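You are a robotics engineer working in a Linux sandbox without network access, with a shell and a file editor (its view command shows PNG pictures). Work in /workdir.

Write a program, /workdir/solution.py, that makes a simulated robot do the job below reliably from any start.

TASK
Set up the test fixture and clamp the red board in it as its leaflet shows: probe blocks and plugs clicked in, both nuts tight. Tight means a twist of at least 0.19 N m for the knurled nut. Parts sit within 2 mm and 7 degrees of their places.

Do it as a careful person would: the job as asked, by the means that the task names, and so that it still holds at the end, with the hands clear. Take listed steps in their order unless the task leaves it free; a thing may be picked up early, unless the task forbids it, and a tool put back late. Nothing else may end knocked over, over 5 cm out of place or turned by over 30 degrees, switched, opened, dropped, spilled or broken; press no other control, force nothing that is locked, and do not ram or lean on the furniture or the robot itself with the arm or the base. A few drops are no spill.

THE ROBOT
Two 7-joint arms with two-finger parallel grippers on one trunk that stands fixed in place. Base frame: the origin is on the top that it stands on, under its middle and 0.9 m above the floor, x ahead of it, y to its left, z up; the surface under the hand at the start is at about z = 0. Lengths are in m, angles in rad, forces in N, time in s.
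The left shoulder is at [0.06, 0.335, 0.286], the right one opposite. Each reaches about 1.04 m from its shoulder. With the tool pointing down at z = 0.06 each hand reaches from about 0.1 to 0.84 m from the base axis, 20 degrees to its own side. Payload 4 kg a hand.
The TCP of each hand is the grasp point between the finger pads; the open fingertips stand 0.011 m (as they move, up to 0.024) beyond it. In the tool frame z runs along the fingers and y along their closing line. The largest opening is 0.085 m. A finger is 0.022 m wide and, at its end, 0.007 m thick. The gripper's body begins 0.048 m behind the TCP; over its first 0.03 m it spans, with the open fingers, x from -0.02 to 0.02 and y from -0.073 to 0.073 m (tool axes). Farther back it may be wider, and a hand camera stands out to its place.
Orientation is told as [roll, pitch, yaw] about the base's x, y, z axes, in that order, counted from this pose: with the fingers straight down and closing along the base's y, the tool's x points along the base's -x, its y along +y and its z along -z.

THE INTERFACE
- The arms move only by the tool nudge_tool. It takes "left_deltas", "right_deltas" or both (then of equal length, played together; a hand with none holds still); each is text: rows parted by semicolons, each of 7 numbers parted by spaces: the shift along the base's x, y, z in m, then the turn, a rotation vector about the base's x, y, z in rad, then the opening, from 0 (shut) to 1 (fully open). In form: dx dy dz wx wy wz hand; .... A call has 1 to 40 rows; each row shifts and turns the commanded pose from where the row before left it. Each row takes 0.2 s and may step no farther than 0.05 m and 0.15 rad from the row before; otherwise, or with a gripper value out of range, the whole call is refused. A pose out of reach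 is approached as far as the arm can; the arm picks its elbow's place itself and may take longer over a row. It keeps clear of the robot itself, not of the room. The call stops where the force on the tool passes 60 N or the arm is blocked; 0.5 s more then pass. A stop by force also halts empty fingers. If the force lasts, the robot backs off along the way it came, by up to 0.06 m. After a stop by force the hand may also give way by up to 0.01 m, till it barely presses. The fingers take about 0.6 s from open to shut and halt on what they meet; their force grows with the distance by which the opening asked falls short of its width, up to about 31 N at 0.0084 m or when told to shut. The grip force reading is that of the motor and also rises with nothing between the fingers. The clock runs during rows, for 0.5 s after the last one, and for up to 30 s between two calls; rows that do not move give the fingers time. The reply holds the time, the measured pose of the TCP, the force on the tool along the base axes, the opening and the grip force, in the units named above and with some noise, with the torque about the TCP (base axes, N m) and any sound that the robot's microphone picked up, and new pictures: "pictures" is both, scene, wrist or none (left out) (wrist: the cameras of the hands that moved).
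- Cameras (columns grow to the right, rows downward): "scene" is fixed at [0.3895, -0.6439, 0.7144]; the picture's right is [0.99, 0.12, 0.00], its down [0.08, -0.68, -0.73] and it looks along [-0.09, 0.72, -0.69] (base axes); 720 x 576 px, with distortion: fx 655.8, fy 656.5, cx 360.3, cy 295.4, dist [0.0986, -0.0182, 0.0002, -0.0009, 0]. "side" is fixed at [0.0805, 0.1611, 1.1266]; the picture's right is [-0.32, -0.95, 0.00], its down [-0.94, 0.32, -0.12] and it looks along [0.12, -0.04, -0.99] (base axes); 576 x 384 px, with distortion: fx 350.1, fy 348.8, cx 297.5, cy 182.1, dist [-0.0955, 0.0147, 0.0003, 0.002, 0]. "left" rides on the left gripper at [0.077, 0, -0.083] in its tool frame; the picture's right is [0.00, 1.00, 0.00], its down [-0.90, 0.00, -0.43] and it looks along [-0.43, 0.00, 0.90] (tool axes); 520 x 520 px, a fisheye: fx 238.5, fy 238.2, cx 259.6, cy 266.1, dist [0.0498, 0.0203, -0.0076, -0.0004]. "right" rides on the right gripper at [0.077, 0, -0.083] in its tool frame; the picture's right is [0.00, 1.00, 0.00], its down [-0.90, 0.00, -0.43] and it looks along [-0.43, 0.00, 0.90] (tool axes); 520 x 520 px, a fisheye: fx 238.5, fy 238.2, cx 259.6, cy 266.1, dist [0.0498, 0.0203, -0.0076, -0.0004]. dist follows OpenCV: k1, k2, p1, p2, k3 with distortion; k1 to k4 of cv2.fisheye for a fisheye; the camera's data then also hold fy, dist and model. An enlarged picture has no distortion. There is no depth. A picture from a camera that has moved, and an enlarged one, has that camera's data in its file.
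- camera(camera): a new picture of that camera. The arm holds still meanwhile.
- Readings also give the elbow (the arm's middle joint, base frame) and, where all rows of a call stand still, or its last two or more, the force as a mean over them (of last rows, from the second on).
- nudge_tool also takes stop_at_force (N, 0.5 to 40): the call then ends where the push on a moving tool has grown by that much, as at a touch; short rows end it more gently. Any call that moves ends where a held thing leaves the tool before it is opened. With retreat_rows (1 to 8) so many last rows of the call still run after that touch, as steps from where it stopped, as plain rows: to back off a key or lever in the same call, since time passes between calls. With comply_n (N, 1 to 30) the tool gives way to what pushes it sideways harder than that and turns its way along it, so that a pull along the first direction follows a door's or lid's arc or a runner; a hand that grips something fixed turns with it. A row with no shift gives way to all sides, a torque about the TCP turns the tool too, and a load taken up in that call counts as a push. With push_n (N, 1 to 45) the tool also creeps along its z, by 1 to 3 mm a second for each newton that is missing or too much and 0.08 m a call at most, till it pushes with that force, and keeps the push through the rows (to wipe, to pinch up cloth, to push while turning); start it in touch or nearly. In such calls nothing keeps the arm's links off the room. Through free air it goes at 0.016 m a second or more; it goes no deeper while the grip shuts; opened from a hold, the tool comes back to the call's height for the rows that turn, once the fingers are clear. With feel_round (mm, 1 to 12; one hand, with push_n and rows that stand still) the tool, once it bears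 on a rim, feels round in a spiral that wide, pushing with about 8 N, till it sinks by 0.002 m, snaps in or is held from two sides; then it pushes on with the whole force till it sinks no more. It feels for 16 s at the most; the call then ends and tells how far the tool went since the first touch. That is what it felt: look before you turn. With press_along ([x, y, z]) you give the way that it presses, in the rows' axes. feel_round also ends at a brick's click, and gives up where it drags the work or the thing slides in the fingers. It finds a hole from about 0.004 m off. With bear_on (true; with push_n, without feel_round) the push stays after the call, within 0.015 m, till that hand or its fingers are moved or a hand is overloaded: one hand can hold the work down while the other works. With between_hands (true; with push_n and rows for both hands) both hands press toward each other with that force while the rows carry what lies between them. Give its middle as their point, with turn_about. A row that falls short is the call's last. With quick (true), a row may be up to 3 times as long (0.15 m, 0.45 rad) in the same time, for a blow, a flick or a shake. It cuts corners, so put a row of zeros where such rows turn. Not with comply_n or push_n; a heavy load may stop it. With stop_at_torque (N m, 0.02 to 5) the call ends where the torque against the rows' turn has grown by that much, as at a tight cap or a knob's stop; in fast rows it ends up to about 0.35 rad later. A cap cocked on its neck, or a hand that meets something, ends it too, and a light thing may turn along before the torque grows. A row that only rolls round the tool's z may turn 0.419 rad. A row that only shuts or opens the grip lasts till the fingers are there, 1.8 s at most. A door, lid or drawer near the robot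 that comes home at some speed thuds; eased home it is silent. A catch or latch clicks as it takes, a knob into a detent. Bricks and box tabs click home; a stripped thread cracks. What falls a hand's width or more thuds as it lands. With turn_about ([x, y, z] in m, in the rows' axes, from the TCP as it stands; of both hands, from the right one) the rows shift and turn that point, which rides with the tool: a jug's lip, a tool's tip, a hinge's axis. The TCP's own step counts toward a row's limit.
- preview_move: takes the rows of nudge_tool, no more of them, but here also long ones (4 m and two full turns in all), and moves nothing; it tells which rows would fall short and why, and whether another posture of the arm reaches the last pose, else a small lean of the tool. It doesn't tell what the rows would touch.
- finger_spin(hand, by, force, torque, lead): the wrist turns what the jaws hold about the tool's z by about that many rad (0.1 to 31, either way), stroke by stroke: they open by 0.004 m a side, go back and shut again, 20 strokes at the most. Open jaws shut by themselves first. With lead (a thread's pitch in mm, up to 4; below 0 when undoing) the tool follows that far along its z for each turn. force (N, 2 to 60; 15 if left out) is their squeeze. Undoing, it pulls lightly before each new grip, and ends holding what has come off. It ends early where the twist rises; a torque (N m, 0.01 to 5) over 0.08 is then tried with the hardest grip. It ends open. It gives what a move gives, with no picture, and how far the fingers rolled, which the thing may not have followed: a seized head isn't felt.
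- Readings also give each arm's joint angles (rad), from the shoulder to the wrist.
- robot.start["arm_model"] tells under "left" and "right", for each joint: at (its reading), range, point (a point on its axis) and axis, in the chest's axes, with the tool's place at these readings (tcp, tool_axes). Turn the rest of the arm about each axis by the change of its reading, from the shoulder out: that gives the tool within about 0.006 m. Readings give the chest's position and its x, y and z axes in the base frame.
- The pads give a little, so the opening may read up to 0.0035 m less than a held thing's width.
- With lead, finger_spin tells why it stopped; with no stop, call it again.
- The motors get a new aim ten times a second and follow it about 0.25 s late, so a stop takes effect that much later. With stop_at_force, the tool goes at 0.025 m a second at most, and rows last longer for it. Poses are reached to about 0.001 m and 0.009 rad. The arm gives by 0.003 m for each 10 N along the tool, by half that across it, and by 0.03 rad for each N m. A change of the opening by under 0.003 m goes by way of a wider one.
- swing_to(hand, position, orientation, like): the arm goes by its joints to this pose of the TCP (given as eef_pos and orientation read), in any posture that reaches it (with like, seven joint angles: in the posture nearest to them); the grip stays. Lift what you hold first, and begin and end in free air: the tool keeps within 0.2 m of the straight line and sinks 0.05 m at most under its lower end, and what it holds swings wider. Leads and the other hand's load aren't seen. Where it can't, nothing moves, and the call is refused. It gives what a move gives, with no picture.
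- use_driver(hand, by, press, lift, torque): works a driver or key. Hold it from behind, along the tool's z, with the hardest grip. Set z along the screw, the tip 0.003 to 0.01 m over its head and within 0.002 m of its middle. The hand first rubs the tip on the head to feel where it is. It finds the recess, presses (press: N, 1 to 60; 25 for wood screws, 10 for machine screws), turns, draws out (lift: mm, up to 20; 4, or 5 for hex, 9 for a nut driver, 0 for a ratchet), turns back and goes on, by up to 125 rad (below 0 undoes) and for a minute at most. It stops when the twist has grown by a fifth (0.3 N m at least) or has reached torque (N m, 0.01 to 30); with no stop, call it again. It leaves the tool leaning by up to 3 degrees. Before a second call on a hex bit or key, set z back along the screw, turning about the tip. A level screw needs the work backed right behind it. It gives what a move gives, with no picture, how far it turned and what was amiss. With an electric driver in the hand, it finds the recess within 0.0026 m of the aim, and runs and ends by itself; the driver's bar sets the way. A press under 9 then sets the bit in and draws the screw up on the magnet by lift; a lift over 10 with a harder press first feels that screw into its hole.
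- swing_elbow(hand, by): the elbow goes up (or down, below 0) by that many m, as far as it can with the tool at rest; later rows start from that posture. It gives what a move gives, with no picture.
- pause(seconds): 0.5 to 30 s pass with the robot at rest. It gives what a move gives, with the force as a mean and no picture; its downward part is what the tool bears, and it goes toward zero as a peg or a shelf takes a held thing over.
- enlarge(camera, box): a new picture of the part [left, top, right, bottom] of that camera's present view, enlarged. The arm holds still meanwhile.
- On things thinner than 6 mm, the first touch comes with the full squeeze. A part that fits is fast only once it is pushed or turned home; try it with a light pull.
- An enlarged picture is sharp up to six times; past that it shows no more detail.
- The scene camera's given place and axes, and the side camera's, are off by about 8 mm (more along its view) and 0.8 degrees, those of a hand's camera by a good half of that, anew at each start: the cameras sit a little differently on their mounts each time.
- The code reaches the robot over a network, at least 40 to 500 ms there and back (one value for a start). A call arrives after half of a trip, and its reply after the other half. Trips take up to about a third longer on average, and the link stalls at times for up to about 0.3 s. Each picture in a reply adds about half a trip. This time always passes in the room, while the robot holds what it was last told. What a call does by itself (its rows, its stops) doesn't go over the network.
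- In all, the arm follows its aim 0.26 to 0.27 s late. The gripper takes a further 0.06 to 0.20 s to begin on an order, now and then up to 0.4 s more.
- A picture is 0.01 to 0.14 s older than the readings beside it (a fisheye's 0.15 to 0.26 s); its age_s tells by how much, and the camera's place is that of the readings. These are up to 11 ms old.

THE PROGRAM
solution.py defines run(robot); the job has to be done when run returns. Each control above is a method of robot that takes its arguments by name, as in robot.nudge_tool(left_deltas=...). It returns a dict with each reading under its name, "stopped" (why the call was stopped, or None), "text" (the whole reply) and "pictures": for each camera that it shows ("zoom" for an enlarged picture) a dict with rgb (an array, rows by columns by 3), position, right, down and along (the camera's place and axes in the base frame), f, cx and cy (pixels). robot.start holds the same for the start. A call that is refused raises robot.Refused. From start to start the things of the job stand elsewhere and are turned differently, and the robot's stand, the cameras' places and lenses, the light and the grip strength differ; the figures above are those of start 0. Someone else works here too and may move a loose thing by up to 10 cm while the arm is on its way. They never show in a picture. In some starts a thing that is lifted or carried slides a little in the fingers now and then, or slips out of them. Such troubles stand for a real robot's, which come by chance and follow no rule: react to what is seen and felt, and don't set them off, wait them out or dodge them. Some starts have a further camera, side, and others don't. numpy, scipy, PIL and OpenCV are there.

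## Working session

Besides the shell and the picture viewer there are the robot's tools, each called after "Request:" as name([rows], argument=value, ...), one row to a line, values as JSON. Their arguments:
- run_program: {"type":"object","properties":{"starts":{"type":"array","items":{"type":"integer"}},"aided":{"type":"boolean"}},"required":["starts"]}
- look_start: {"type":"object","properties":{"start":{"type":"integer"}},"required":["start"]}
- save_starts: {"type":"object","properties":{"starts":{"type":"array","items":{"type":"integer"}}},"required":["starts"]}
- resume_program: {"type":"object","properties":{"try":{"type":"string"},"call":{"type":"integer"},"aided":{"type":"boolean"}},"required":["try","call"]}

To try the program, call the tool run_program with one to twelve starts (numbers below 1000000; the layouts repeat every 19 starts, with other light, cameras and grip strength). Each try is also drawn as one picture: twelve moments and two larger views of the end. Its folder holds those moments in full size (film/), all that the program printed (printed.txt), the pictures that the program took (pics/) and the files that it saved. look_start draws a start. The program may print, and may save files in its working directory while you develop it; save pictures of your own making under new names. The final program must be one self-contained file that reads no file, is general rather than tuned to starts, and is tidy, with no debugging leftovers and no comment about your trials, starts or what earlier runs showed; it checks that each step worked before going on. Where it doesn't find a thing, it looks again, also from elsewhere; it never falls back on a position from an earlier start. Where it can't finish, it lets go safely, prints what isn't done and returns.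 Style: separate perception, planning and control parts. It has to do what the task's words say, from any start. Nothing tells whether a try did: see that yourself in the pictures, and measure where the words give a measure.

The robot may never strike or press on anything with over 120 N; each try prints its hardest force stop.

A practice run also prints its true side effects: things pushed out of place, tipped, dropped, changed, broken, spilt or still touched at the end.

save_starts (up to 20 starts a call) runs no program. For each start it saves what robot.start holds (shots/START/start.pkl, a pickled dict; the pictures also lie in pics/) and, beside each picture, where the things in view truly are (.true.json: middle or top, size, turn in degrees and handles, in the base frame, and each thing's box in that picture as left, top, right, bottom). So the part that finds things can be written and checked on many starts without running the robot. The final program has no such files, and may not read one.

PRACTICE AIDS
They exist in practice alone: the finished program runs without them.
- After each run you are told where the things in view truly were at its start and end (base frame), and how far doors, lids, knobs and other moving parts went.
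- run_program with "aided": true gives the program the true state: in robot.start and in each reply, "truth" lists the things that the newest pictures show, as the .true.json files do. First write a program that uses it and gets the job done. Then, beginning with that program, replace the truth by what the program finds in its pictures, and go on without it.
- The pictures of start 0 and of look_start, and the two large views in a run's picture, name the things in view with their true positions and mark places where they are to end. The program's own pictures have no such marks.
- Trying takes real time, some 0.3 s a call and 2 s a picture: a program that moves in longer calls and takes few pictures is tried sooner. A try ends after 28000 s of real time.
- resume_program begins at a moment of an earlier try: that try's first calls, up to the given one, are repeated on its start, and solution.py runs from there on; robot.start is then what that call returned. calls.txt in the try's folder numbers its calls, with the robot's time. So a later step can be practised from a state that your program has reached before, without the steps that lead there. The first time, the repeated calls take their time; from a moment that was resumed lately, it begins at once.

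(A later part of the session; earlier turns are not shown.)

```bash
cd /workdir && cat src/d_find.py
```

```text
# ======================================================================================================================
# Perception: measuring the fixture and the parts
# ======================================================================================================================

LIKELY, SURE = 0.27, 0.5


class Chart:
    """A grid of places on the bench between two corners: its rows follow x and its columns y."""

    def __init__(self, low, high, pitch):
        self.low, self.high, self.pitch = np.array(low[:2]), np.array(high[:2]), pitch
        self.shape = tuple(((self.high - self.low) / pitch).astype(int) + 1)

    def places(self, cells, level=0.0):
        flat = self.low + np.asarray(cells) * self.pitch
        return np.concatenate([flat, np.full_like(flat[..., :1], level)], -1)

    def points(self, level=0.0):
        return self.places(np.moveaxis(np.indices(self.shape), 0, -1), level)

    def raised(self, image, eye, level):
        """An image of the chart as seen from the eye, redrawn for things at this level."""
        scale, foot = eye[2] / (eye[2] - level), (eye[:2] - self.low) / self.pitch
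        warp = np.c_[scale * np.eye(2), (1 - scale) * foot[::-1]]
        return cv2.warpAffine(image, warp, self.shape[::-1], flags=cv2.INTER_LINEAR | cv2.WARP_INVERSE_MAP)


def matches(hsv, colour):
    hue, tolerance, *limits = COLOURS[colour]
    within = (hsv[..., 1:] >= limits[::2]) & (hsv[..., 1:] <= limits[1::2])
    return within.all(-1) & (np.abs((hsv[..., 0] - hue + 180) % 360 - 180) <= tolerance)


def spot_fixture(views):
    """The fixture's rough pose, from the colours of its deck and its ledge, and how well they match."""
    chart = Chart((0, -0.7), (0.8, 0.95), 5 * MM)
    patch = Chart((-0.14, -0.14), (0.1401, 0.1401), chart.pitch).points()
    best = Fit(np.eye(4))
    for view in views:
        points = chart.points(0.03)
        hsv, shown = view.colours(points), view.shows(points)
        deck, ledge = ((matches(hsv, colour) & shown).astype(np.float32) for colour in ("deck", "ledge"))
        for yaw in np.radians(np.arange(0, 360, 6)):
            x, y, _ = np.moveaxis(patch @ turn(yaw * Z), -1, 0)
            on_deck, on_ledge = (abs(x) < 0.107) & (abs(y - 0.018) < 0.058), (abs(x) < 0.11) & (abs(y + 0.063) < 0.022)
            score = (cv2.filter2D(deck, -1, (on_deck - 0.5 * ~on_deck) / on_deck.sum())
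                     + cv2.filter2D(ledge, -1, on_ledge / on_ledge.sum())) / 2
            if score.max() > best.score:
                best = Fit(frame(chart.places(np.unravel_index(score.argmax(), score.shape)), turn(yaw * Z)), score.max())
    return best


def around(shape, pose, margin):
    """The corners of a level box that holds the shape with this margin."""
    points = apply(pose, shape.hull)
    return np.array(list(itertools.product(*zip(points.min(0) - margin * (X + Y), points.max(0) + margin * (X + Y)))))


def sought(views, shape, pose, steps, grain, yaws=(0,)):
    """The pose, turned by one of the yaws and shifted by one of the steps, in which the shape matches the views best."""
    poses = [nudged(shape, pose, np.r_[0, 0, 0, 0, 0, yaw]) for yaw in yaws]
    scores = np.array([slide(views, shape, turned, steps, grain) for turned in poses])
    best, step = np.unravel_index(scores.argmax(), scores.shape)
    return shifted(poses[best], steps[step])


def overhead(wide, tiles, chart):
    """One view, as of a camera that looks straight down on the chart, from the enlarged tiles of a wide picture.

    Each tile has its own exposure, which is matched to that of the wide picture.
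    """
    eye, size = wide.eye, chart.shape[::-1]
    total, weights = np.zeros((*chart.shape, 3), np.float32), np.zeros(chart.shape, np.float32)
    corners = np.array([(0.2, 0.2), (0.2, 0.8), (0.8, 0.8), (0.8, 0.2)], np.float32) * len(wide.rgb)
    spots = np.moveaxis(np.mgrid[10:len(wide.rgb):8, 10:len(wide.rgb):8], 0, -1).astype(float)
    ramp = np.minimum(np.arange(len(wide.rgb)), np.arange(len(wide.rgb))[::-1]).clip(0, 25).astype(np.float32)
    for tile in tiles:
        own, seen = tile.sample(tile.rgb, spots) + 1.0, wide.sample(wide.rgb, wide.project(eye + tile.rays(spots))) + 1.0
        bright = (seen.min(-1) >= np.percentile(seen.min(-1), 60)) & (seen.max(-1) > 0.4 * wide.white.max())
        gain = np.median((seen / own)[bright], axis=0) if bright.any() else np.ones(3)
        cells = (tile.on_level(corners, 0)[:, :2] - chart.low) / chart.pitch
        warp = cv2.getPerspectiveTransform(corners, cells[:, ::-1].astype(np.float32))
        weight = cv2.warpPerspective(np.minimum.outer(ramp, ramp), warp, size)
        total += cv2.warpPerspective(tile.rgb * gain.astype(np.float32), warp, size) * weight[..., None]
        weights += weight
    cy, cx = (eye[:2] - chart.low) / chart.pitch
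    picture = {"position": eye, "right": Y, "down": X, "along": -Z, "f": eye[2] / chart.pitch, "cx": cx, "cy": cy,
               "rgb": (total / (weights[..., None] + 1e-6)).clip(0, 255).astype(np.uint8)}
    return View(picture, cover=wide.cover, white=wide.white, filled=weights > 4)


def fit_fixture(views, pose, reach):
    """The fixture's pose on the bench: near the given one or, if it fits much better there, anywhere within reach."""
    freedom = np.array([0.002, 0.002, 0.12 * MM, 0.0005, 0.0005, 0.004 + reach])
    near = refine(views, FIXTURE, pose, freedom, 3 * MM)
    if near.score > SURE + 0.1:
        return near
    far = refine(views, FIXTURE, sought(views, FIXTURE, pose, grid(reach, reach / 8), reach / 8), freedom, 3 * MM)
    return far if far.score > near.score + 0.08 else near


def calibrate(groups, fixture):
    """From one group of views of the fixture for each camera: how the cameras sit on their mounts, the fixture's pose,
    and how many of the views showed it."""
    def unpack(values):
        mounts = [frame(v[:3] * 4 * MM, turn(v[3:] * 0.007)) for v in values[3:].reshape(-1, 6)]
        return mounts, levelled(fixture @ frame([*values[:2] * 0.02, 0], turn(Z * values[2] * 0.1)))

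    def misses(values):
        mounts, pose = unpack(values)
        return np.concatenate([values] + [o.moved(o.view.pose @ inverse(o.view.given @ mounts[k]) @ pose) * weight
                                          for k, o, weight in seen])

    values = np.zeros(3 + 6 * len(groups))
    for reach in (20 * MM, 6 * MM):
        (mounts, pose), seen = unpack(values), []
        for k, view in [(k, view) for k, group in enumerate(groups) for view in group]:
            view.pose = view.given @ mounts[k]
            start = sought([view], FIXTURE, pose, grid(reach, reach / 8), reach / 8, np.arange(-2, 3) * reach)
            fit = refine([view], FIXTURE, start, np.array([0.005, 0.005, 0.005, 0.01, 0.01, 0.03]), 4 * MM)
            if fit.score > 0.5 and fit.count > 0.4 * len(FIXTURE.points):
                outline = Outline(view, FIXTURE, fit.pose)
                seen.append((k, outline, view.pixel_size(pose[:3, 3]) / (0.3 * MM) * np.sqrt(6 / len(outline.points))))
        values = least_squares(misses, values, loss="soft_l1", f_scale=2).x
    return (*unpack(values), len(seen))


def fit_loose(views, kind, pose, reach):
    """The pose of a loose part, starting within reach of the given one.  It is taken to lie flat if that fits as well."""
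    shape, spin = kind.shape, 0 if kind.round else 0.1
    start = sought(views, shape, pose, grid(reach, 1 * MM), 1 * MM) if reach else pose
    if kind.large:
        start = refine(views, shape, start, np.array([0.005, 0.005, 0.008, 0.15, 0.15, 0.1]), 8 * MM).pose
    free = refine(views, shape, start, np.array([0.003, 0.003, 0.003, 0.1, 0.1, spin]), 2.5 * MM, pose[:3, :3])
    up = free.pose[2, :3]
    rest = unit(up * [1, 1, 0]) if kind.round and abs(up[2]) < 0.7 else np.sign(up) * (np.abs(up) == np.abs(up).max())
    level = min((0, LEDGE * MM, DECK * MM), key=lambda height: abs(height - kind.level(free.pose)))
    flat = shape.resting(free.pose[:3, :3] @ turn_onto(rest, up), *apply(free.pose, shape.middle)[:2], level)
    borne = not level or abs(distance_from(views[-1].cover + [(BENCH, np.eye(4))], apply(flat, shape.hull)).min()) < 1.5 * MM
    if borne and gap(flat, free.pose)[0] < 4 * MM:
        flat = refine(views, shape, flat, np.array([0.002, 0.002, 0.001, 0, 0, 0.05 if rest[2] < 0.7 else spin]), 1.5 * MM)
        if flat.score > free.score - 0.08:
            return Fit(shifted(flat.pose, (level - kind.level(flat.pose)) * Z), flat.score, flat.count)
    return free


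def lies_flat(kind, pose):
    """Whether a part rests squarely on the bench itself."""
    up = np.abs(pose[2, :3])
    return (up.max() > 0.999 or kind.round and up[2] < 0.02) and kind.level(pose) < 1 * MM


def colour_share(views, kind, colour, pose):
    """How much of a part at this pose has the colour."""
    foot, top, length, width = np.array(kind.hold) * MM
    inside = np.array(list(itertools.product((-0.28, 0, 0.28), repeat=3)))
    points = inside * [0.17, 0.09, 0] + 3 * MM * Z if kind is BOARD else kind.core + inside * [length, width, top - foot]
    points = apply(pose, points)
    found = [matches(view.colours(points), colour)[view.shows(points)] for view in views]
    return np.concatenate([[False], *found]).mean()


def placings(views, kind, rotation, seed, grain, count):
    """The (score, pose) pairs, well apart, in which a part with this rotation matches the views best near the seed."""
    pose = frame(seed - rotation @ kind.core, rotation)
    level = kind.level(pose)
    levels = (0, TRAY * MM) if level < 0.02 else (0, level - 3 * MM, level + 3 * MM)
    flat = grid(7 * grain, grain)
    steps = np.vstack([flat + (other - level) * Z for other in levels])
    scores = slide(views[:3], kind.shape, pose, steps, grain) * (1 - 0.1 * (length_of(steps[:, :2]) / (7 * grain)) ** 2)
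    for _ in range(count):
        best = scores.argmax()
        yield scores[best], shifted(pose, steps[best])
        scores[length_of(steps[:, :2] - steps[best, :2]) < 3 * grain] = 0


def recognise(views, kind, colour, seed):
    """The best fit of a part near the seed, in any of the ways in which it can lie.  Its colour counts in its score."""
    grain, spin = (3 * MM, np.pi / 24) if kind.large else (1.6 * MM, np.pi / 10)
    best = Fit(np.eye(4))
    for way in ("standing", "lying", "leaning"):
        if way == "leaning":
            rotations = [pose[:3, :3] @ turn(0.25 * side * axis) for side in SIDES for axis in (X, Y) if best.score > 0.2
                         for pose in (best.pose, best.pose @ frame(rotation=turn(np.pi * Z)))[:1 + (kind.yaws == 1)]]
        else:
            rotations = [turn(yaw * Z) @ rest for rest in (kind.rests if way == "lying" else [np.eye(3)])
                         for yaw in np.arange(0, 6.28 / (kind.yaws if abs(rest[2, 2]) > 0.5 else 1), spin)]
        trials = [trial for rotation in rotations
                  for trial in placings(views, kind, rotation, seed, grain, 3 if len(rotations) < 3 else 1)]
        for score, pose in sorted(trials, key=lambda trial: -trial[0])[:3]:
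            share = 0.5 + 0.5 * min(1, colour_share(views, kind, colour, pose) / 0.6)
            if 1.4 * score * share > max(best.score, LIKELY):
                fit = fit_loose(views, kind, pose, 0)
                best = max(best, Fit(fit.pose, fit.score * share, fit.count), key=lambda f: f.score)
        if best.score > (SURE if way == "standing" else (SURE + LIKELY) / 2):
            break
    return best


def fit_tumbled(views, kind, seed):
    """The best fit of a part that may lie at any angle near the seed, but not inside the things that cover the views."""
    grain, spin, lowest = (3 * MM, 0.17, 0.6) if kind.large else (1.8 * MM, 0.35, -1)
    heights = np.linspace(lowest, 1, 160 if kind.round else 25 if kind.large else 70)
    axes = [turn(2.4 * k * Z) @ [np.sqrt(1 - z * z), 0, z] for k, z in enumerate(heights)]
    solids = views[-1].cover + [(BENCH, np.eye(4))]
    steps = np.vstack([grid(6 * grain, grain) + 1.5 * k * grain * Z for k in range(-3, 4)])
    free, trials = distance_from(solids, seed + steps) > 4 * MM, []
    for axis, yaw in itertools.product(axes, np.arange(0, 6.28 / kind.yaws, spin)):
        rotation = turn_onto(Z, axis) @ turn(yaw * Z)
        pose = frame(seed - rotation @ kind.core, rotation)
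        scores = slide(views, kind.shape, pose, steps, grain) * free
        trials.append((scores.max(), shifted(pose, steps[scores.argmax()])))
    trials = [pose for _, pose in sorted(trials, key=lambda trial: -trial[0])
              if distance_from(solids, apply(pose, kind.shape.hull)).min() > -3 * grain]
    fits = [fit_loose(views, kind, pose, 0) for pose in trials[:20]]
    most = max([fit.count for fit in fits], default=0)
    return max(fits, key=lambda fit: fit.score * min(fit.count, 0.8 * most), default=Fit(np.eye(4)))


def confirm(views, kind, colour, pose):
    """The fit of a part in close views, where it is thought to have this pose.

    It may lie otherwise, or the other way round.  The score is nil if the last view shows that it has gone.
    """
    best = fit_loose(views, kind, pose, 8 * MM)
    if best.score < SURE:
        best = max(best, recognise(views, kind, colour, apply(pose, kind.core)), key=lambda fit: fit.score)
    if best.score < kind.fair + 0.05 * (not lies_flat(kind, best.pose)):
        other = fit_tumbled(views, kind, apply(pose, kind.core))
        if other.score > max(best.score + 0.05, kind.fair):
            best = other
    turned = kind.reversed(best.pose)
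    for start in (turned, shifted(turned, (kind.level(best.pose) - kind.level(turned)) * Z)):
        other = fit_loose(views, kind, start, 0)
        if other.outdoes(best):
            best = other
    latest = refine(views[-1:], kind.shape, best.pose, np.array([0.001, 0.001, 0, 0, 0, 0]), 2.5 * MM)
    if latest.score < LIKELY or COLOURS[colour][2] > 0.2 and colour_share(views[-1:], kind, colour, best.pose) < 0.2:
        best.score = 0.0
    return best


def fit_instead(views, kind, colour, supposed, fit):
    """The fit of a look-alike, if the views show it rather than the supposed kind of part with this fit; or else None.

    A pin differs from a post by no more than its tip, so that decides between the two.
    """
    starts = fit.pose, recognise(views, kind, colour, apply(fit.pose, kind.core)).pose
    other = max((fit_loose(views, kind, start, 0) for start in starts), key=lambda each: each.score)
    if {kind, supposed} != {PIN, POST} or gap(other.pose, fit.pose)[0] > 4 * MM:
        return other if other.outdoes(fit) else None
    tip = max((rate([view.behind(POST.shape, pose @ frame(-0.8 * MM * Z)) for view in views], PIN_TIP, pose)
               for pose in (fit.pose, other.pose)), key=lambda each: each.score)
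    return other if tip.count > 25 and (tip.score > 0.45 if kind is PIN else tip.score < 0.25) else None


def fit_held(view, kind, pose, tool):
    """The pose of a held part, which is thought to have this one.  It can have shifted or turned between the pads.

    One view hardly tells how far it is along the line of sight: a large shift is rather taken for a slide downward.
    """
    def merit(fit):
        moved = apply(fit.pose, kind.core) - apply(pose, kind.core)
        doubt = min(0.2, 60 * length_of(moved[:2])) + 12 * abs(moved[2]) + 1.2 * gap(fit.pose, pose)[1]
        return fit.score * min(fit.count, near.count) * (1 - doubt)

    level = unit(tool[:3, 1] * [1, 1, 0])
    axes = np.array([np.cross(level, Z), level, Z]).T
    freedom = np.array([0.002, 0.001, 0.0001, 0.003, 0.03 if kind.large else 0.008, 0.004])
    near = refine([view], kind.shape, pose, freedom, 2.5 * MM, axes)
    if near.score > SURE + 0.05 and gap(near.pose, pose)[0] < 2 * MM:
        return near
    swings = [frame(tool[:3, 3], turn(level * swing)) @ shifted(pose, -tool[:3, 3]) for swing in np.arange(-3, 4) * 0.1]
    slides = np.outer(np.arange(-12, 13) * MM, axes[:, 0]), np.outer(np.arange(16) * MM, -Z)
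    starts = [sought([view], kind.shape, swung, steps, 1 * MM) for swung in swings for steps in slides]
    return max(near, *(refine([view], kind.shape, start, freedom, 2.5 * MM, axes) for start in starts), key=merit)


def fit_seated(views, kind, seat):
    """The fit of a part that is to be in its seat, with no score if it stands the other way round.

    It keeps the seat's height: standing too high shows as standing beside.
    """
    freedom = np.array([0.001, 0.001, 0, 0.003, 0.003, 0 if kind.round else 0.005])
    fit, other = (refine(views, kind.shape, pose, freedom, 2.5 * MM) for pose in (seat, kind.reversed(seat)))
    return Fit(fit.pose) if other.outdoes(fit) else fit
```

```bash
cd /workdir && sed -n 1,290p src/e_plan.py
```

```text
# ======================================================================================================================
# Planning: the arm's reach, room for the hand, grips and routes
# ======================================================================================================================

UPPER_ARM, FOREARM, HAND = 0.4208, 0.3143, 0.3095
FULL_OPENING, HALF_PAD = 0.085, 0.011
PLAY_TO_TAKE, PLAY_TO_LEAVE = 9 * MM, 5 * MM
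HOVER, STANDOFF, LOOKOUT = 0.05, 0.012, 0.3
ROW_SHIFT, ROW_TURN = 0.04, 0.13
# Costs of plans, in which a handy grip with ample room costs next to nothing.
QUARTER_TURN, NO_WAY = 3.7, 14
TOOL_DOWN = np.diag([1.0, -1.0, -1.0])
CAMERA = frame([0.077, 0, -0.083], turn(-0.4462 * Y) @ turn(Z * np.pi / 2))
# The part of the bench that is surveyed, about the fixture's y.  The room beyond it is taken to be occupied.
WORK_AREA = np.array([(-0.07, -0.48, 0), (0.66, 0.48, 0)])
BEYOND = Shape(boxes=[(700, 950 * a, 0, 400, 1000, 600) for a in SIDES] + [(1000, 0, 0, 400, 440, 2400)], pitch=5000)
MAST = Shape(rounds=[(0, 0, 0, 110, 72), (-30, 0, 0, 800, 45)], pitch=50)
OWN_BASE, OTHER_BASE = (Shape(rounds=[(0, 0, 0, 220, 48), (0, 0, 220, top, 62)], pitch=50) for top in (340, 450))
LINKS = [Shape(rounds=[(0, 0, -50, length / MM + 50, 55)], pitch=50) for length in (UPPER_ARM, FOREARM, HAND)]
HAND_BULK = Shape(rounds=[(0, 0, -170, 25, 105)], pitch=50)
# The robot refuses to bring these balls, which fill the fully open gripper, into the columns of its trunk and arms.
GUARD = np.array([(0, 43, 1, 15), (0, -43, 1, 15), (0, 58, -45, 17), (0, -58, -45, 17), (0, 0, -88, 52)]) * MM
COLUMNS = np.array([(0, 0, 45), (65, 333, 53), (65, -333, 53)]) * MM


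def fingertip(width):
    """How far the fingertips stand beyond the TCP at this opening."""
    return np.sqrt(0.0575 ** 2 - (width / 2 - 0.0055) ** 2) - 0.033


def fingers(width):
    """The pieces of the gripper that stand in its own camera's view, in the tool's frame."""
    half, tip = width / 2 / MM, fingertip(width) / MM
    return Shape(boxes=[(0, 0, -100, -48, 42, 150)]
                 + [(0, a * (half + 6.5), tip - 43, tip, 22.5, 13.5) for a in SIDES]
                 + [(0, a * (half + 20), -70, tip - 37, 40, 39) for a in SIDES], pitch=50)


OPEN_FINGERS = fingers(FULL_OPENING)


def hand_balls(width, held=None):
    """Balls that fill the hand and what it holds, in the tool's frame: rows of x, y, z, radius and the wanted margin."""
    half, tip = width / 2 / MM, fingertip(width) / MM
    balls = [(0, 0, -68, 22, 12), (-38, 0, -97, 19, 15), (52, 0, -100, 19, 15), (83, 0, -97, 22, 15)]
    balls += [(0, 0, z, 40, 18) for z in (-125, -165, -205)] + [(0, 0, z, 53, 20) for z in (-260, -310)]
    for a in SIDES:
        balls += [(x, a * (half + 3.5), tip - back, 3.5, 1.5) for x in (-7.5, 0, 7.5) for back in (3.5, 10)]
        balls += [(x, a * (half + 6.5), tip - back, 6.5, 3) for x in (-5, 5) for back in (12, 20, 28, 36)]
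        balls += [(x, a * (half + 18), tip - 50, 13, 5) for x in (-4, 4)]
        balls += [(0, a * (half / 2 + 35), -52, 18, 10), (0, a * 48, -77, 21, 12), (60, a * 26, -150, 23, 15)]
    balls = np.array(balls) * MM
    if held is None:
        return balls
    shape, in_hand = held
    points = apply(in_hand, shape.points[::max(1, len(shape.points) // 40)])
    return np.vstack([balls, np.c_[points, np.tile([0, 0.015], (len(points), 1))]])


def carried(poses, points):
    """The points of the tool's frame at each of the poses."""
    return points @ poses[:, :3, :3].transpose(0, 2, 1) + poses[:, None, :3, 3]


def room(solids, centres, radii, margins):
    """The least clearance of each set of balls from the solids, as a share of the wanted margin."""
    clearance = np.full(centres.shape[:-1], np.inf)
    for shape, pose in solids:
        near = np.linalg.norm(centres - apply(pose, shape.middle), axis=-1) < shape.reach + radii + 3 * margins
        if near.any():
            distance = shape.distance(apply(inverse(pose), centres[near])) - np.broadcast_to(radii, near.shape)[near]
            clearance[near] = np.minimum(clearance[near], distance)
    return (clearance / margins).min(-1)


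class Arm:
    """An arm with its elbow up.  Its state is its wrist's pan, radius and height, and the tool's lean (two) and spin."""

    # The hard and the comfortable range of the upper arm's lift, the elbow's bend and the wrist's twist, bend and roll.
    LIMITS = np.array([(0.04, 0.25, 1.6, 2.0), (0.22, 0.55, 2.3, 2.48), (-2.0, -1.3, 1.3, 2.0), (0.12, 0.4, 1.75, 1.98),
                       (-2.9, -2.5, 2.5, 2.9)]).T

    def __init__(self, shoulder):
        self.shoulder, self.outward = shoulder, np.sign(shoulder[1])

    def joints(self, poses):
        """The pan, and the five angles that LIMITS lists, for each of the poses."""
        wrist = poses[:, :3, 3] - HAND * poses[:, :3, 2] - self.shoulder
        pan = heading(wrist)
        bend = np.arccos(np.clip(((wrist ** 2).sum(1) - UPPER_ARM ** 2 - FOREARM ** 2) / (2 * UPPER_ARM * FOREARM), -1, 1))
        lift = (np.arctan2(np.hypot(wrist[:, 0], wrist[:, 1]), wrist[:, 2])
                - np.arctan2(FOREARM * np.sin(bend), UPPER_ARM + FOREARM * np.cos(bend)))
        tool = Rotation.from_euler("ZY", np.c_[pan, lift + bend]).inv().as_matrix() @ poses[:, :3, :3]
        return pan, np.c_[lift, bend, heading(tool[:, :, 2]), np.arccos(np.clip(tool[:, 2, 2], -1, 1)),
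                          np.arctan2(-tool[:, 2, 1], tool[:, 2, 0])]

    def strain(self, poses):
        """How far the joints leave their comfortable range, or the arm nears the robot's body: 1 is the limit."""
        pan, angles = self.joints(poses)
        lowest, low, high, highest = self.LIMITS
        gaps = length_of(carried(poses, GUARD[:, :3])[..., None, :2] - COLUMNS[:, :2]) - COLUMNS[:, 2] - GUARD[:, 3:]
        return np.c_[(low - angles) / (low - lowest), (angles - high) / (highest - high),
                     (-self.outward * pan - 1.4) / 0.3, 1.4 - 100 * gaps.min((1, 2))].clip(0).max(1)

    def elbows(self, poses):
        pan, angles = self.joints(poses)
        lift = angles[:, 0]
        return self.shoulder + UPPER_ARM * np.c_[np.sin(lift) * np.cos(pan), np.sin(lift) * np.sin(pan), np.cos(lift)]

    def solids(self, pose, elbow=None):
        """This arm as an obstacle to the other one."""
        elbow = self.elbows(pose[None])[0] if elbow is None else elbow
        points = [self.shoulder, elbow, apply(pose, -HAND * Z), pose[:3, 3]]
        return [(HAND_BULK, pose)] + [(link, frame(a, turn_onto(Z, unit(b - a))))
                                      for link, a, b in zip(LINKS, points, points[1:])]

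    def room(self, poses, balls, solids):
        elbows, wrists = self.elbows(poses)[:, None], carried(poses, -HAND * Z[None])
        shares = np.array([0.25, 0.5, 0.75])[:, None]
        links = np.hstack([elbows + shares * 0.7 * (self.shoulder - elbows), elbows, elbows + shares * (wrists - elbows)])
        sizes = np.vstack([balls[:, 3:], np.tile([0.055, 0.05], (links.shape[1], 1))])
        return room(solids, np.hstack([carried(poses, balls[:, :3]), links]), *sizes.T)

    def cost(self, poses, balls, solids):
        """The cost of standing at each of the poses: infinite where the arm cannot or the hand has no room."""
        strain = self.strain(poses)
        cost = np.where(strain < 1, strain ** 2, np.inf)
        if (strain < 1).any():
            free = self.room(poses[strain < 1], balls, solids)
            cost[strain < 1] += np.where(free > 0.15, 2 * (1 - free).clip(0) ** 2, np.inf)
        return cost

    def state(self, pose):
        wrist = apply(pose, -HAND * Z) - self.shoulder
        rotation = turn(-heading(wrist) * Z) @ pose[:3, :3]
        lean, (_, _, twist, _, roll) = turn_onto(-Z, rotation[:, 2]), self.joints(pose[None])[1][0]
        spin = np.unwrap([-twist - roll, heading(lean.T @ rotation[:, 0])])[1]
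        return np.r_[heading(wrist), np.hypot(*wrist[:2]), wrist[2], turn_vector(lean)[:2], spin]

    def poses(self, states):
        pan, radius, height, lean_x, lean_y, spin = states.T
        poses = np.tile(np.eye(4), (len(states), 1, 1))
        poses[:, :3, :3] = (Rotation.from_rotvec(np.outer(pan, Z)) * Rotation.from_rotvec(np.c_[lean_x, lean_y, 0 * pan])
                            * Rotation.from_rotvec(np.outer(spin, Z))).as_matrix() @ TOOL_DOWN
        poses[:, :3, 3] = self.shoulder + np.c_[radius * np.cos(pan), radius * np.sin(pan), height] + HAND * poses[:, :3, 2]
        return poses

    def aloft(self, pans, radii, spins):
        """Poses with the tool pointing down, high enough to clear all that stands on the bench.  Pans count outward."""
        return self.poses(np.array([(self.outward * pan, radius, LOOKOUT + HAND - self.shoulder[2], 0, 0, spin)
                                    for pan, radius, spin in itertools.product(pans, radii, spins)]))

    def parks(self, solids):
        """The poses in which the arm can wait, from inside to as far out as the solids let it swing."""
        poses = self.aloft(np.arange(-1.2, 1.6, 0.1), [0.41], (-1.6, 0, 1.6))
        free = (self.room(poses, hand_balls(FULL_OPENING), solids) > 1).reshape(-1, 3)
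        free[0] = True
        return poses[(free & np.minimum.accumulate(free.any(1))[:, None]).ravel()]

    def path(self, stops):
        """Poses one row apart through the states.  The upper arm leans no less on the way than at its ends."""
        stops = np.array(stops)
        states = np.vstack([np.linspace(a, b, 25) for a, b in zip(stops, stops[1:])])
        lift = min(self.LIMITS[1, 0], *self.joints(self.poses(stops[[0, -1]]))[1][:, 0])
        farthest = max(0.715, *np.hypot(*stops[[0, -1], 1:3].T))
        rise = states[:, 2] - UPPER_ARM * np.cos(lift)
        states[:, 1] = np.clip(states[:, 1], UPPER_ARM * np.sin(lift) + np.sqrt((FOREARM ** 2 - rise ** 2).clip(0)),
                               np.sqrt(farthest ** 2 - states[:, 2] ** 2))
        poses = self.poses(states)
        shifts = np.linalg.norm(np.diff(poses[:, :3, 3], axis=0), axis=1)
        turns = Rotation.from_matrix(poses[1:, :3, :3] @ poses[:-1, :3, :3].transpose(0, 2, 1)).magnitude()
        rows = np.r_[0, np.cumsum(np.maximum(shifts / ROW_SHIFT, turns / ROW_TURN) + 1e-9)]
        marks = np.linspace(0, rows[-1], int(rows[-1]) + 2)[1:]
        return self.poses(np.array([np.interp(marks, rows, column) for column in states.T]).T)

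    def ascent(self, pose, rise, righting):
        """States that lead straight up from the pose, and take back that share of the tool's lean on the way."""
        lean = righting * turn_vector(turn_onto(pose[:3, 2], -Z))
        return [self.state(frame(pose[:3, 3] + share * rise * Z, turn(share ** 2 * lean) @ pose[:3, :3]))
                for share in np.linspace(0, 1, 4 if righting else 2)]

    def route(self, start, goal, balls, solids):
        """The cheapest way up, across and down from the start to the goal, or None.

        If need be, the tool is righted for the crossing, and the crossing bends inward or to one side.
        """
        best, least = None, np.inf
        balls = np.c_[balls[:, :4], balls[:, 4].clip(0.025)]
        tight, limit = self.room(np.array([start, goal]), balls, solids), 0.1 + max(1, self.strain(start[None])[0])
        for swerve, righting in itertools.product((0, -0.3, 0.3), (0, 1, 0.5)):
            for height, inward in itertools.product((0, 0.1, 0.135, 0.17, 0.21, 0.27, 0.32), (False, True)):
                up, down = (self.ascent(pose, max(0.025 * np.clip(1 - free, 0, 1), height - pose[2, 3]), righting)
                            for pose, free in zip((start, goal), tight))
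                ends = np.array([up[-1], down[-1]])
                ends[:, 1] = 0.42 if inward else ends[:, 1]
                poses = self.path([*up, ends[0], ends.mean(0) + swerve * np.eye(6)[0], ends[1], *down[::-1]])
                strain = self.strain(poses)
                cost = 0.03 * len(poses) + (strain ** 2).mean()
                if strain.max() < limit and cost < least:
                    free = self.room(np.vstack([poses, (poses + np.vstack([start[None], poses[:-1]])) / 2]), balls, solids)
                    cost += 3 * ((1 - free).clip(0) ** 2).sum()
                    if free.min() >= min(0.3, *tight) - 0.05 and cost < least:
                        best, least = poses, cost
            if best is not None:
                break
        return best


def equals(kind, pose):
    """The poses in which a part of this kind lies as it does in the given one."""
    return np.array([pose @ frame(rotation=turn(Z * 2 * np.pi * k / kind.yaws)) for k in range(kind.yaws)])


def restings(kind, rotation, spot):
    """The poses, a twelfth of a turn apart, in which a part with this tilt rests on a spot of the bench."""
    return np.array([kind.shape.resting(turn(Z * k * np.pi / 6) @ rotation, *spot) for k in range(12)])


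@dataclass
class Grip:
    """The tool's pose in the part's frame, the width between the pads, the opening before, and how poor the grip is.

    short is how far above its seat the part has to be let go, because the fingers reach so far down on it.
    """
    tool: np.ndarray
    width: float
    opening: float
    cost: float
    short: float


def faces(kind, up, endwise, askew):
    """The ways to close on a part: the closing line, the thickness, points of the face that the pads meet, and a cost.

    endwise adds the ends of a lying part, and askew the ways across its corners.
    """
    foot, top, length, width = np.array(kind.hold) * MM
    if kind.round:
        ways = [(turn(Z * (heading(up) + k * np.pi / 12)) @ X, width, 0, 0) for k in range(24)]
    else:
        ways = [(a * Y, width, min(length, 16 * MM), 0) for a in SIDES]
        ways += [(a * X, length, min(width, 16 * MM), 0.3) for a in SIDES if kind is not PLATE]
    for closing, thickness, span, cost in ways:
        yield closing, thickness, np.array([u * np.cross(Z, closing) + z * Z for z in np.linspace(foot, top, 9)
                                            for u in np.linspace(-span / 2, span / 2, 7)]), cost
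    if endwise:
        for a in SIDES:
            yield a * Z, np.ptp(kind.shape.hull[:, 2]), kind.shape.middle + grid(3 * MM, 1.5 * MM), 0.5
    if askew and not kind.large:
        for k in range(24):
            closing = turn(up * k * np.pi / 12) @ turn_onto(Z, up) @ X
            spread = (kind.shape.hull - kind.core) @ closing
            middle = kind.core + closing * (spread.min() + spread.max()) / 2
            yield closing, np.ptp(spread), middle + grid(3 * MM, 1.5 * MM, np.cross(up, closing), up), 1.5


def pad_place(face, across, back, floors, offsets):
    """Where the fingertips cover most of the face and stay above the floors, which are (up, level) pairs.

    Returns the middle of the fingertips' edge and the share of the face that the pads cover.
    """
    tips = face.mean(0) + np.outer(offsets, across)
    depths = [(tips @ up - HALF_PAD * abs(across @ up) - level) / (back @ up) for up, level in floors]
    tips -= np.outer(np.min(depths, axis=0), back)
    away = face - tips[:, None]
    shares = (np.clip((HALF_PAD - np.abs(away @ across)) / (3 * MM), 0, 1) * np.clip(away @ back / (3 * MM), 0, 1)).mean(1)
    best = np.argmax(shares - 4 * np.abs(offsets))
    return tips[best], shares[best]


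def grips(kind, pose, goal, seating, cramped):
    """The grips by which a part can be taken from its pose and be seated, or else be laid down, as in the goal.

    For a cramped place there are also grips with less play, off the middle, high enough to clear a tray, and askew.
    """
    ups = pose[2, :3], goal[2, :3]
    short = 4 * MM if seating and kind in (PIN, POST) and ups[0][2] < 0.7 else 0
    floors = [(up, (kind.shape.hull @ up).min() + 1.2 * MM) for up in ups]
    if seating or ups[0][2] > 0.7:
        floors.append((Z, kind.floor * MM - short))
    centred = seating and kind is NUT
    manners = [(floors, np.zeros(1) if centred else np.arange(-5, 6) * 2 * MM)]
    if cramped:
        manners += [(floors, np.array([a * 6 * MM])) for a in SIDES if not centred]
        manners += [(floors + [(ups[0], (TRAY + 1.5) * MM - pose[2, 3])], manners[0][1])]
    endwise = kind.round and max(abs(up[2]) for up in ups) < 0.3
    for closing, thickness, face, cost in faces(kind, ups[0], endwise, cramped and not seating):
        if abs(closing @ ups[0]) > (0.45 if abs(ups[0][2]) > 0.8 else 0.2) or abs(closing @ ups[1]) > 0.2:
```

```bash
cd /workdir && sed -n 291,560p src/e_plan.py
```

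```text
            continue
        for lean in [0] if centred else np.radians(np.arange(-63, 64, 9)):
            back = turn(closing * lean) @ unit(ups[1] - (ups[1] @ closing) * closing)
            across, leans = np.cross(back, closing), np.arccos(np.clip([back @ up for up in ups], -1, 1))
            for manner in manners if leans.max() < 1.12 else []:
                tip, share = pad_place(face, across, back, *manner)
                tool = frame(tip + fingertip(thickness) * back, np.array([across, closing, -back]).T)
                flaws = cost + 0.6 * leans[0] ** 2 + 1.2 * leans[1] ** 2 + 2 * (1 - share) ** 2
                if share > 0.2:
                    yield Grip(tool, thickness, thickness + PLAY_TO_TAKE, flaws, short)
                if share > 0.2 and cramped:
                    yield Grip(tool, thickness, thickness + PLAY_TO_LEAVE, flaws + 0.4, short)


@dataclass
class Transfer:
    """How an arm takes a part from where it lies to a goal, which is its seat or else a place on the bench."""
    arm: Arm
    seating: bool
    grip: Grip
    pick: np.ndarray
    goal: np.ndarray
    cost: float


def stop_cost(arm, poses, width, rise, solids):
    """The cost of coming down from the height rise to each of the poses, with the fingers opened to this width."""
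    above = poses.copy()
    above[:, 2, 3] += rise
    strain = arm.strain(above)
    return arm.cost(poses, hand_balls(width), solids) + np.where(strain < 1, 0.5 * strain ** 2, np.inf)


def plan_transfer(arm, choices, kind, pose, goals, solids, seating, failed):
    """The cheapest transfer of a part, by one of the grips, to one of the goals, which differ by their yaw; or None.

    It costs more to hold the tool as in one of the failed (arm, pose) pairs.
    """
    def setbacks(poses):
        traces = [dot(poses[:, :3, :3], before[:3, :3]).sum(1) for other, before in failed if other is arm]
        return sum(trace > 1 + 2 * np.cos(0.4) for trace in traces)

    picks = np.array([pose @ grip.tool for grip in choices])
    costs = np.array([grip.cost for grip in choices]) + setbacks(picks)
    for opening in {grip.opening for grip in choices}:
        same = np.array([grip.opening == opening for grip in choices])
        costs[same] += stop_cost(arm, picks[same], opening, HOVER, solids)
    best, rise = None, max(0.025, kind.entry * MM + STANDOFF)
    for k in np.argsort(costs):
        if costs[k] >= (best.cost if best else np.inf):
            break
        grip = choices[k]
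        places = goals @ shifted(grip.tool, grip.short * Z)
        totals = costs[k] + stop_cost(arm, places, grip.width + PLAY_TO_LEAVE, rise, solids) + 0.5 * setbacks(places)
        totals += 0.03 * np.abs(arm.joints(places)[1][:, 4] - arm.joints(picks[[k]])[1][0, 4])
        if totals.min() < (best.cost if best else np.inf):
            best = Transfer(arm, seating, grip, picks[k], goals[totals.argmin()], totals.min())
    return best


def viewpoints(arm, target, distance, solids):
    """Tool poses whose camera looks straight at the target from this distance, and their costs."""
    leans = [0 * Z] + [size * turn(Z * k * np.pi / 4) @ X for size in (0.3, 0.6, 0.85) for k in range(8)]
    poses, costs = [], []
    for lean, k in itertools.product(leans, range(12)):
        rotation = turn(lean) @ turn(Z * k * np.pi / 6) @ TOOL_DOWN
        sight = rotation @ CAMERA[:3, 2]
        if sight[2] < -0.6:
            poses.append(frame(target - distance * sight - rotation @ CAMERA[:3, 3], rotation))
            costs.append(0.5 * lean @ lean)
    poses = np.array(poses)
    return poses, costs + arm.cost(poses, hand_balls(FULL_OPENING), solids)


def sight(pose, places, solids):
    """How well, from 0 to 1, the camera of a hand at this pose sees each of the places."""
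    camera = pose @ CAMERA
    eye = camera[:3, 3]
    distances = np.linalg.norm(places - eye, axis=1)
    seen = (places - eye) @ camera[:3, 2] > 0.56 * distances
    for shape, place in [*solids, (OPEN_FINGERS, pose)]:
        back = inverse(place)
        seen &= ~shape.hides(apply(back, places), apply(back, eye), margin=0.01)
    return seen * np.clip((0.64 - distances) / 0.15, 0, 1)


def choose_lookouts(poses, places, solids, times, used):
    """The indices of a few poses that together see each place so many times, from other sides than the used eyes."""
    sights = np.array([sight(pose, places, solids) for pose in poses])
    eyes = (poses @ CAMERA)[:, :3, 3]
    wanted, chosen = np.minimum(times, sights.sum(0)), []
    while len(chosen) < 8:
        fresh = np.ones(len(poses))
        for eye in used:
            fresh *= 1 - 0.5 * np.exp(-(np.linalg.norm(eyes - eye, axis=1) / 0.06) ** 2)
        for k in chosen:
            fresh *= 1 - np.exp(-(np.linalg.norm(eyes - eyes[k], axis=1) / 0.1) ** 2)
        gains = fresh * (np.minimum(sights, wanted) * (1 + wanted)).mean(1)
        if gains.max() < 0.1:
            break
        chosen.append(gains.argmax())
        wanted = (wanted - sights[chosen[-1]]).clip(0)
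    return chosen


class World:
    """What is known of the bench, and the plans that follow from it."""

    def __init__(self, arms, fixture):
        self.arms, self.fixture, self.middle = arms, fixture, frame(fixture[1, 3] * Y)
        self.area = apply(self.middle, WORK_AREA)
        self.parts = leaflet_steps()
        self.furnishings = [(BENCH, frame(0.22 * Z))]
        self.doubts = []
        self.parks = {arm: arm.parks([(BEYOND, self.middle)]) for arm in arms}

    def seat(self, part):
        return self.fixture @ part.home

    def known_parts(self, but=None):
        """The parts as (shape, pose) pairs."""
        return [(part.kind.shape, self.seat(part) if part.seated else part.pose)
                for part in self.parts if part is not but and part.pose is not None]

    def cover(self, but=None):
        """What may hide a part.  The furnishings are sunk a little, so as not to hide a thin thing that lies on them."""
        return [(shape, shifted(pose, -2 * MM * Z)) for shape, pose in self.furnishings] + self.known_parts(but)

    def things(self, but=None):
        return [(FIXTURE, self.fixture)] + self.known_parts(but)

    def body(self, arm=None):
        return [(MAST, np.eye(4))] + [(OWN_BASE if each is arm else OTHER_BASE, frame(each.shoulder * [1, 1, 0]))
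                                      for each in self.arms]

    def solids(self, arm, but=None):
        """All that an arm has to keep clear of.  The other arm is taken to have made way as far as it can."""
        other = self.arms[arm is self.arms[0]]
        return ([(BENCH, np.eye(4)), (BEYOND, self.middle)] + self.body(arm) + other.solids(self.parks[other][-1])
                + self.furnishings + self.things(but))

    def misfit(self, part):
        return part.misfit(inverse(self.fixture) @ part.pose)

    def in_place(self, part):
        """Whether a part stands in its seat, be it pushed home or not."""
        beside, above, angle = self.misfit(part)
        upright = angle < (0.25 if part.kind.round else 0.1)
        return part.seated or upright and beside < 5 * MM and above < 0.7 * part.kind.entry * MM

    def loosen(self, part):
        """Notes that a catch let go while this part was seated: those near it have to be pushed home again."""
        for other in self.parts:
            near = length_of((self.seat(other) - self.seat(part))[:3, 3]) < 0.05
            if other.fast and other.kind.clicks and near and not part.kind.large:
                other.pose, other.fast, other.seated = self.seat(other), False, False

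    def lost(self):
        return [part for part in self.parts if part.pose is None]

    def lose(self, part):
        part.pose, part.vague, part.fast, part.seated = None, False, False, False

    def doubt(self, part):
        """Gives up a part's pose, and will trust a sighting at that place less."""
        self.doubts.append(apply(part.pose, part.kind.core))
        part.place = self.doubts[-1] if part.place is None else part.place
        self.lose(part)

    def rivals(self, part):
        """Of each other sort that looks like this part, the loose one that is most likely to lie where it seems to."""
        others = [other for other in self.parts if other.sort in PALE and other.sort != part.sort and not other.seated]
        others.sort(key=lambda other: 0 if other.pose is None else -gap(other.pose, part.pose)[0])
        return {other.sort: other for other in others if part.sort in PALE}.values()

    def note(self, sightings):
        """Gives each lost part the best sighting of its sort."""
        for sighting in sightings:
            part = next((part for part in self.lost() if part.sort == sighting.sort), None)
            if part and distance_from(self.things(), apply(sighting.pose, part.kind.core)) > 1 * MM:
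                part.pose = sighting.pose

    def transfer(self, part, pose, goals, seating, but, busy=None):
        """The cheapest transfer by either arm, or None.  It costs a little to change from the busy arm to the other."""
        for cramped in (False, True):
            choices = list(grips(part.kind, pose, goals[0], seating, cramped))
            plans = [plan_transfer(arm, choices, part.kind, pose, goals, self.solids(arm, but), seating, part.failed_grips)
                     for arm in self.arms if choices]
            best = min(filter(None, plans), key=lambda plan: plan.cost + 0.25 * (plan.arm is not busy), default=None)
            if best and best.cost < 1:
                break
        return best

    def spots(self, part):
        """A few free places on the bench, well apart and near the fixture, on which to lay a part down."""
        places = Chart((0.16, -0.34), (0.54, 0.3), 0.02).points(0.008).reshape(-1, 3) + self.middle[:3, 3]
        space = distance_from(self.body() + self.furnishings + self.things(part), places) - part.kind.shape.reach
        merits = np.minimum(space, 0.06) - 0.1 * length_of(places - self.fixture[:3, 3]) - (space < 0)
        for _ in range(7):
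            best = places[merits.argmax()]
            yield best[:2]
            merits[length_of(places - best) < 0.09] -= 1

    def set_downs(self, arm, part, hand, held, width):
        """The best few goals on the bench for a part that is held so by a hand at this pose, and keeps its tilt."""
        goals = np.vstack([restings(part.kind, (hand @ held)[:3, :3], spot) for spot in self.spots(part)])
        costs = stop_cost(arm, goals @ inverse(held), width + PLAY_TO_LEAVE, 0.03, self.solids(arm))
        costs += [0.1 * gap(goal, hand @ held)[1] for goal in goals]
        return goals[np.argsort(costs)[:min(4, np.isfinite(costs).sum())]]

    def remainder(self, part, pose):
        """The cost of seating a part from a pose on the bench, for which it may first have to be turned up."""
        kind, quarters = part.kind, round(tilt(pose) / (np.pi / 2))
        plan = self.transfer(part, pose, equals(kind, self.seat(part)), True, part) if quarters < 2 else None
        if plan or not quarters:
            return plan.cost if plan else NO_WAY
        goals = restings(kind, ON_SIDE[0] if quarters > 1 else np.eye(3), apply(pose, kind.shape.middle)[:2])
        plan = self.transfer(part, pose, goals, False, part)
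        return plan.cost + 1.5 + QUARTER_TURN * (quarters - 1) if plan else NO_WAY

    def detour(self, part, busy):
        """The cost of going by way of the bench, and the first transfer for that.

        The part is stood upright there if it can be.  Otherwise it is laid on its side, or just moved to a freer place.
        """
        kind, quarters, plans = part.kind, tilt(part.pose) / (np.pi / 2), [(np.inf, None)]
        for rest in [np.eye(3)] * int(quarters < 1.5) + [ON_SIDE[0]] * int(quarters > 0.5) + [part.pose[:3, :3]]:
            sectors = 1 if kind.round and rest[2, 2] > 0.9 else 4
            for goals in (some for spot in self.spots(part) for some in np.split(restings(kind, rest, spot), sectors)):
                first = self.transfer(part, part.pose, goals, False, part, busy)
                if first and first.cost < plans[0][0]:
                    plans.append((first.cost + self.remainder(part, first.goal), first))
                    plans.sort(key=lambda plan: plan[0])
                if plans[0][0] < max(1.2, QUARTER_TURN * quarters):
                    break
            if plans[0][0] < NO_WAY:
                break
        return plans[0]

    def plan(self, part, busy):
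        """The next transfer of a part, or None.

        A vague part is first laid on the bench.  Of two like parts, each gets the seat that suits it better.
        """
        def direct(target, source):
            return self.transfer(target, source.pose, equals(target.kind, self.seat(target)), True, source, busy)

        def cost(plan):
            return plan.cost if plan else 10

        best = direct(part, part)
        if best and self.in_place(part):
            return best
        if part.vague:
            return self.detour(part, busy)[1] or best
        for twin in self.parts:
            if twin is not part and twin.sort == part.sort and twin.pose is not None and not self.in_place(twin):
                swapped = direct(part, twin)
                if cost(swapped) + cost(direct(twin, part)) < cost(best) + cost(direct(twin, twin)) - 0.3:
                    best, part.pose, twin.pose, part.place, twin.place = swapped, twin.pose, part.pose, twin.place, part.place
        if cost(best) > 3:
            total, detour = self.detour(part, busy)
            if total + 1 < (best.cost if best else np.inf):
                return detour
        return best
```

```bash
cd /workdir && cat src/f_control.py
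```

```text
# ======================================================================================================================
# Control: one hand, its fingers and its camera
# ======================================================================================================================

LIGHT_PUSH = 6
THREAD_PITCH = 1
# The twists, in N m, that a nut is given: the lower one if the pads slip at the higher.  Both exceed the 0.19 asked for.
NUT_TWISTS = 0.3, 0.24


class Trouble(Exception):
    """A step did not go as planned."""


class Hand:
    """One arm with its gripper and its camera.  held is the (shape, pose in the tool's frame) that it carries."""

    def __init__(self, robot, side):
        self.robot, self.side = robot, side
        first, second = robot.start["arm_model"][side]["point"][:2]
        self.arm = Arm(np.array(robot.start["chest position"]) + [first[0], first[1], second[2]])
        self.lens = View(robot.start["pictures"][side])
        self.offset = (self.lens.given @ inverse(CAMERA))[:3, 3] - robot.start[f"{side}_eef_pos"]
        self.sounds = set()
        self.read(robot.start)
        self.mount = np.eye(4)
        self.opening, self.held, self.gripped = FULL_OPENING, None, 0.0

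    def read(self, reply):
        rotation = Rotation.from_euler("xyz", reply[f"{self.side}_orientation"]).as_matrix() @ np.diag([-1, 1, -1])
        self.pose = frame(reply[f"{self.side}_eef_pos"] + self.offset, rotation)
        self.elbow = np.array(reply[f"{self.side}_elbow"])
        self.width = reply[f"{self.side}_grip_width"]
        self.report = reply["text"]
        self.sounds.update(*(re.findall(r"\w+", line) for line in self.report.splitlines() if "heard" in line))
        return reply

    def call(self, control, **arguments):
        try:
            return control(**arguments)
        except self.robot.Refused as refusal:
            raise Trouble(f"the robot refused a call ({refusal})") from refusal

    def balls(self):
        return hand_balls(self.width, self.held)

    def solids(self):
        return self.arm.solids(self.pose, self.elbow)

    def load(self):
        """What the hand carries, as a list of (shape, pose) pairs."""
        return [(self.held[0], self.pose @ self.held[1])] if self.held else []

    def effort(self, goal):
        """How far the arm has to pan and the wrist to spin to come to the goal."""
        return np.abs(self.arm.state(goal) - self.arm.state(self.pose)) @ [2, 2, 2, 1, 1, 1]

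    def play(self, poses, still=0, **options):
        """Moves through the poses, one row each, and then stands still for some rows.  Tells whether it got there."""
        steps = []
        for before, after in zip([self.pose, *poses], poses):
            distance, angle = gap(after, before)
            count = 1 + int(max(distance / ROW_SHIFT, angle / ROW_TURN) / 1.13)
            steps += [np.r_[(after - before)[:3, 3], turn_vector(after[:3, :3] @ before[:3, :3].T)] / count] * count
        rows = [" ".join(f"{v:.5f}" for v in (*step, self.opening / FULL_OPENING)) for step in steps + [np.zeros(6)] * still]
        for first in range(0, len(rows), 40):
            options[f"{self.side}_deltas"] = "; ".join(rows[first:first + 40])
            if self.read(self.call(self.robot.nudge_tool, **options))["stopped"] or "out of reach" in self.report:
                return False
        return True

    def line(self, goal, pace=ROW_SHIFT):
        """Poses one row apart on the straight line to the goal."""
        shift, swing = goal[:3, 3] - self.pose[:3, 3], turn_vector(goal[:3, :3] @ self.pose[:3, :3].T)
        count = 1 + int(max(np.linalg.norm(shift) / pace, np.linalg.norm(swing) / ROW_TURN))
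        return [frame(self.pose[:3, 3] + shift * k / count, turn(swing * k / count) @ self.pose[:3, :3])
                for k in range(1, count + 1)]

    def go(self, goal, pace=ROW_SHIFT, still=2, **options):
        return self.play(self.line(goal, pace), still, **options)

    def settle(self, goal, **options):
        """Goes slowly to the goal, and tries again where the joints' friction leaves it well off."""
        for _ in range(3):
            if not self.go(goal, 0.01, **options):
                return False
            distance, angle = gap(self.pose, goal)
            if distance < 1.6 * MM and angle < 0.012:
                break
        return True

    def grip(self, opening):
        self.opening = opening
        self.play([], still=1)

    def press(self, force, feel=None):
        """Pushes straight down with this force, feeling round for an opening within that many millimetres."""
        options = {"feel_round": feel} if feel else {}
        self.play([], still=5, push_n=force, press_along=[0, 0, -1], **options)

    def holds(self, width):
        """Whether something about this wide is between the pads."""
        return "left the tool" not in self.report and abs(self.width - width) < 4.5 * MM

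    def carries(self):
        return self.held is not None and self.holds(self.gripped)

    def check_hold(self):
        if not self.carries():
            raise Trouble("it slipped out of the fingers")

    def tighten(self, level):
        """Runs the held nut down its thread and tells whether it came to the wanted twist.  The fingers end open.

        The hand is kept over the stud, and no lower than the level at which the nut is home.
        """
        x, y, _ = self.pose[:3, 3]
        for twist in np.repeat(NUT_TWISTS, 3).tolist():
            self.read(self.call(self.robot.finger_spin, hand=self.side, by=31, lead=THREAD_PITCH, torque=twist))
            self.opening = self.width
            if "torque asked" in self.report or "nothing" in self.report:
                break
            upright = turn_onto(self.pose[:3, 2], -Z) @ self.pose[:3, :3]
            self.go(frame([x, y, max(self.pose[2, 3], level + 1 * MM)], upright), 0.01)
        return "torque asked" in self.report

    def raise_elbow(self):
        """Brings the elbow back up, if it has swung aside."""
        short = self.arm.elbows(self.pose[None])[0, 2] - self.elbow[2]
        if short > 0.02:
            with contextlib.suppress(self.robot.Refused):
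                self.read(self.robot.swing_elbow(hand=self.side, by=float(short)))

    def picture(self, box=None, cover=()):
        """A picture from the hand's camera, enlarged to the box if there is one."""
        if box is None:
            picture = self.call(self.robot.camera, camera=self.side)["pictures"][self.side]
        else:
            picture = self.call(self.robot.enlarge, camera=self.side, box=[int(v) for v in box])["pictures"]["zoom"]
        view = View(picture, self.mount, cover, self.lens.white)
        self.pose = view.given @ inverse(CAMERA)
        view.cover.append((fingers(self.width), self.pose))
        return view

    def pixels(self, points):
        self.lens.pose = self.pose @ CAMERA @ self.mount
        return self.lens.project(points).clip(0, len(self.lens.rgb))

    def box(self, middle, half):
        middle = np.clip(middle, half, len(self.lens.rgb) - half)
        return (*(middle - half), *(middle + half))

    def look(self, points, cover=()):
        """An enlarged picture of the region that holds the points."""
        pixels, size = self.pixels(points), len(self.lens.rgb)
        half = np.clip(np.ptp(pixels, axis=0).max() / 2, size / 12, size / 2.5)
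        return self.picture(self.box((pixels.min(0) + pixels.max(0)) / 2, half), cover)

    def tiles(self, points, cover=()):
        """Enlarged pictures that together show the points."""
        pixels = self.pixels(points)
        low, extent = pixels.min(0) - 8, np.ptp(pixels, axis=0) + 16
        counts = np.ceil(extent / 190)
        sizes = extent / counts
        return [self.picture(self.box(low + (cell + 0.5) * sizes, max(45, sizes.max() / 2 + 6)), cover)
                for cell in np.unique((pixels - low) // sizes, axis=0)]
```

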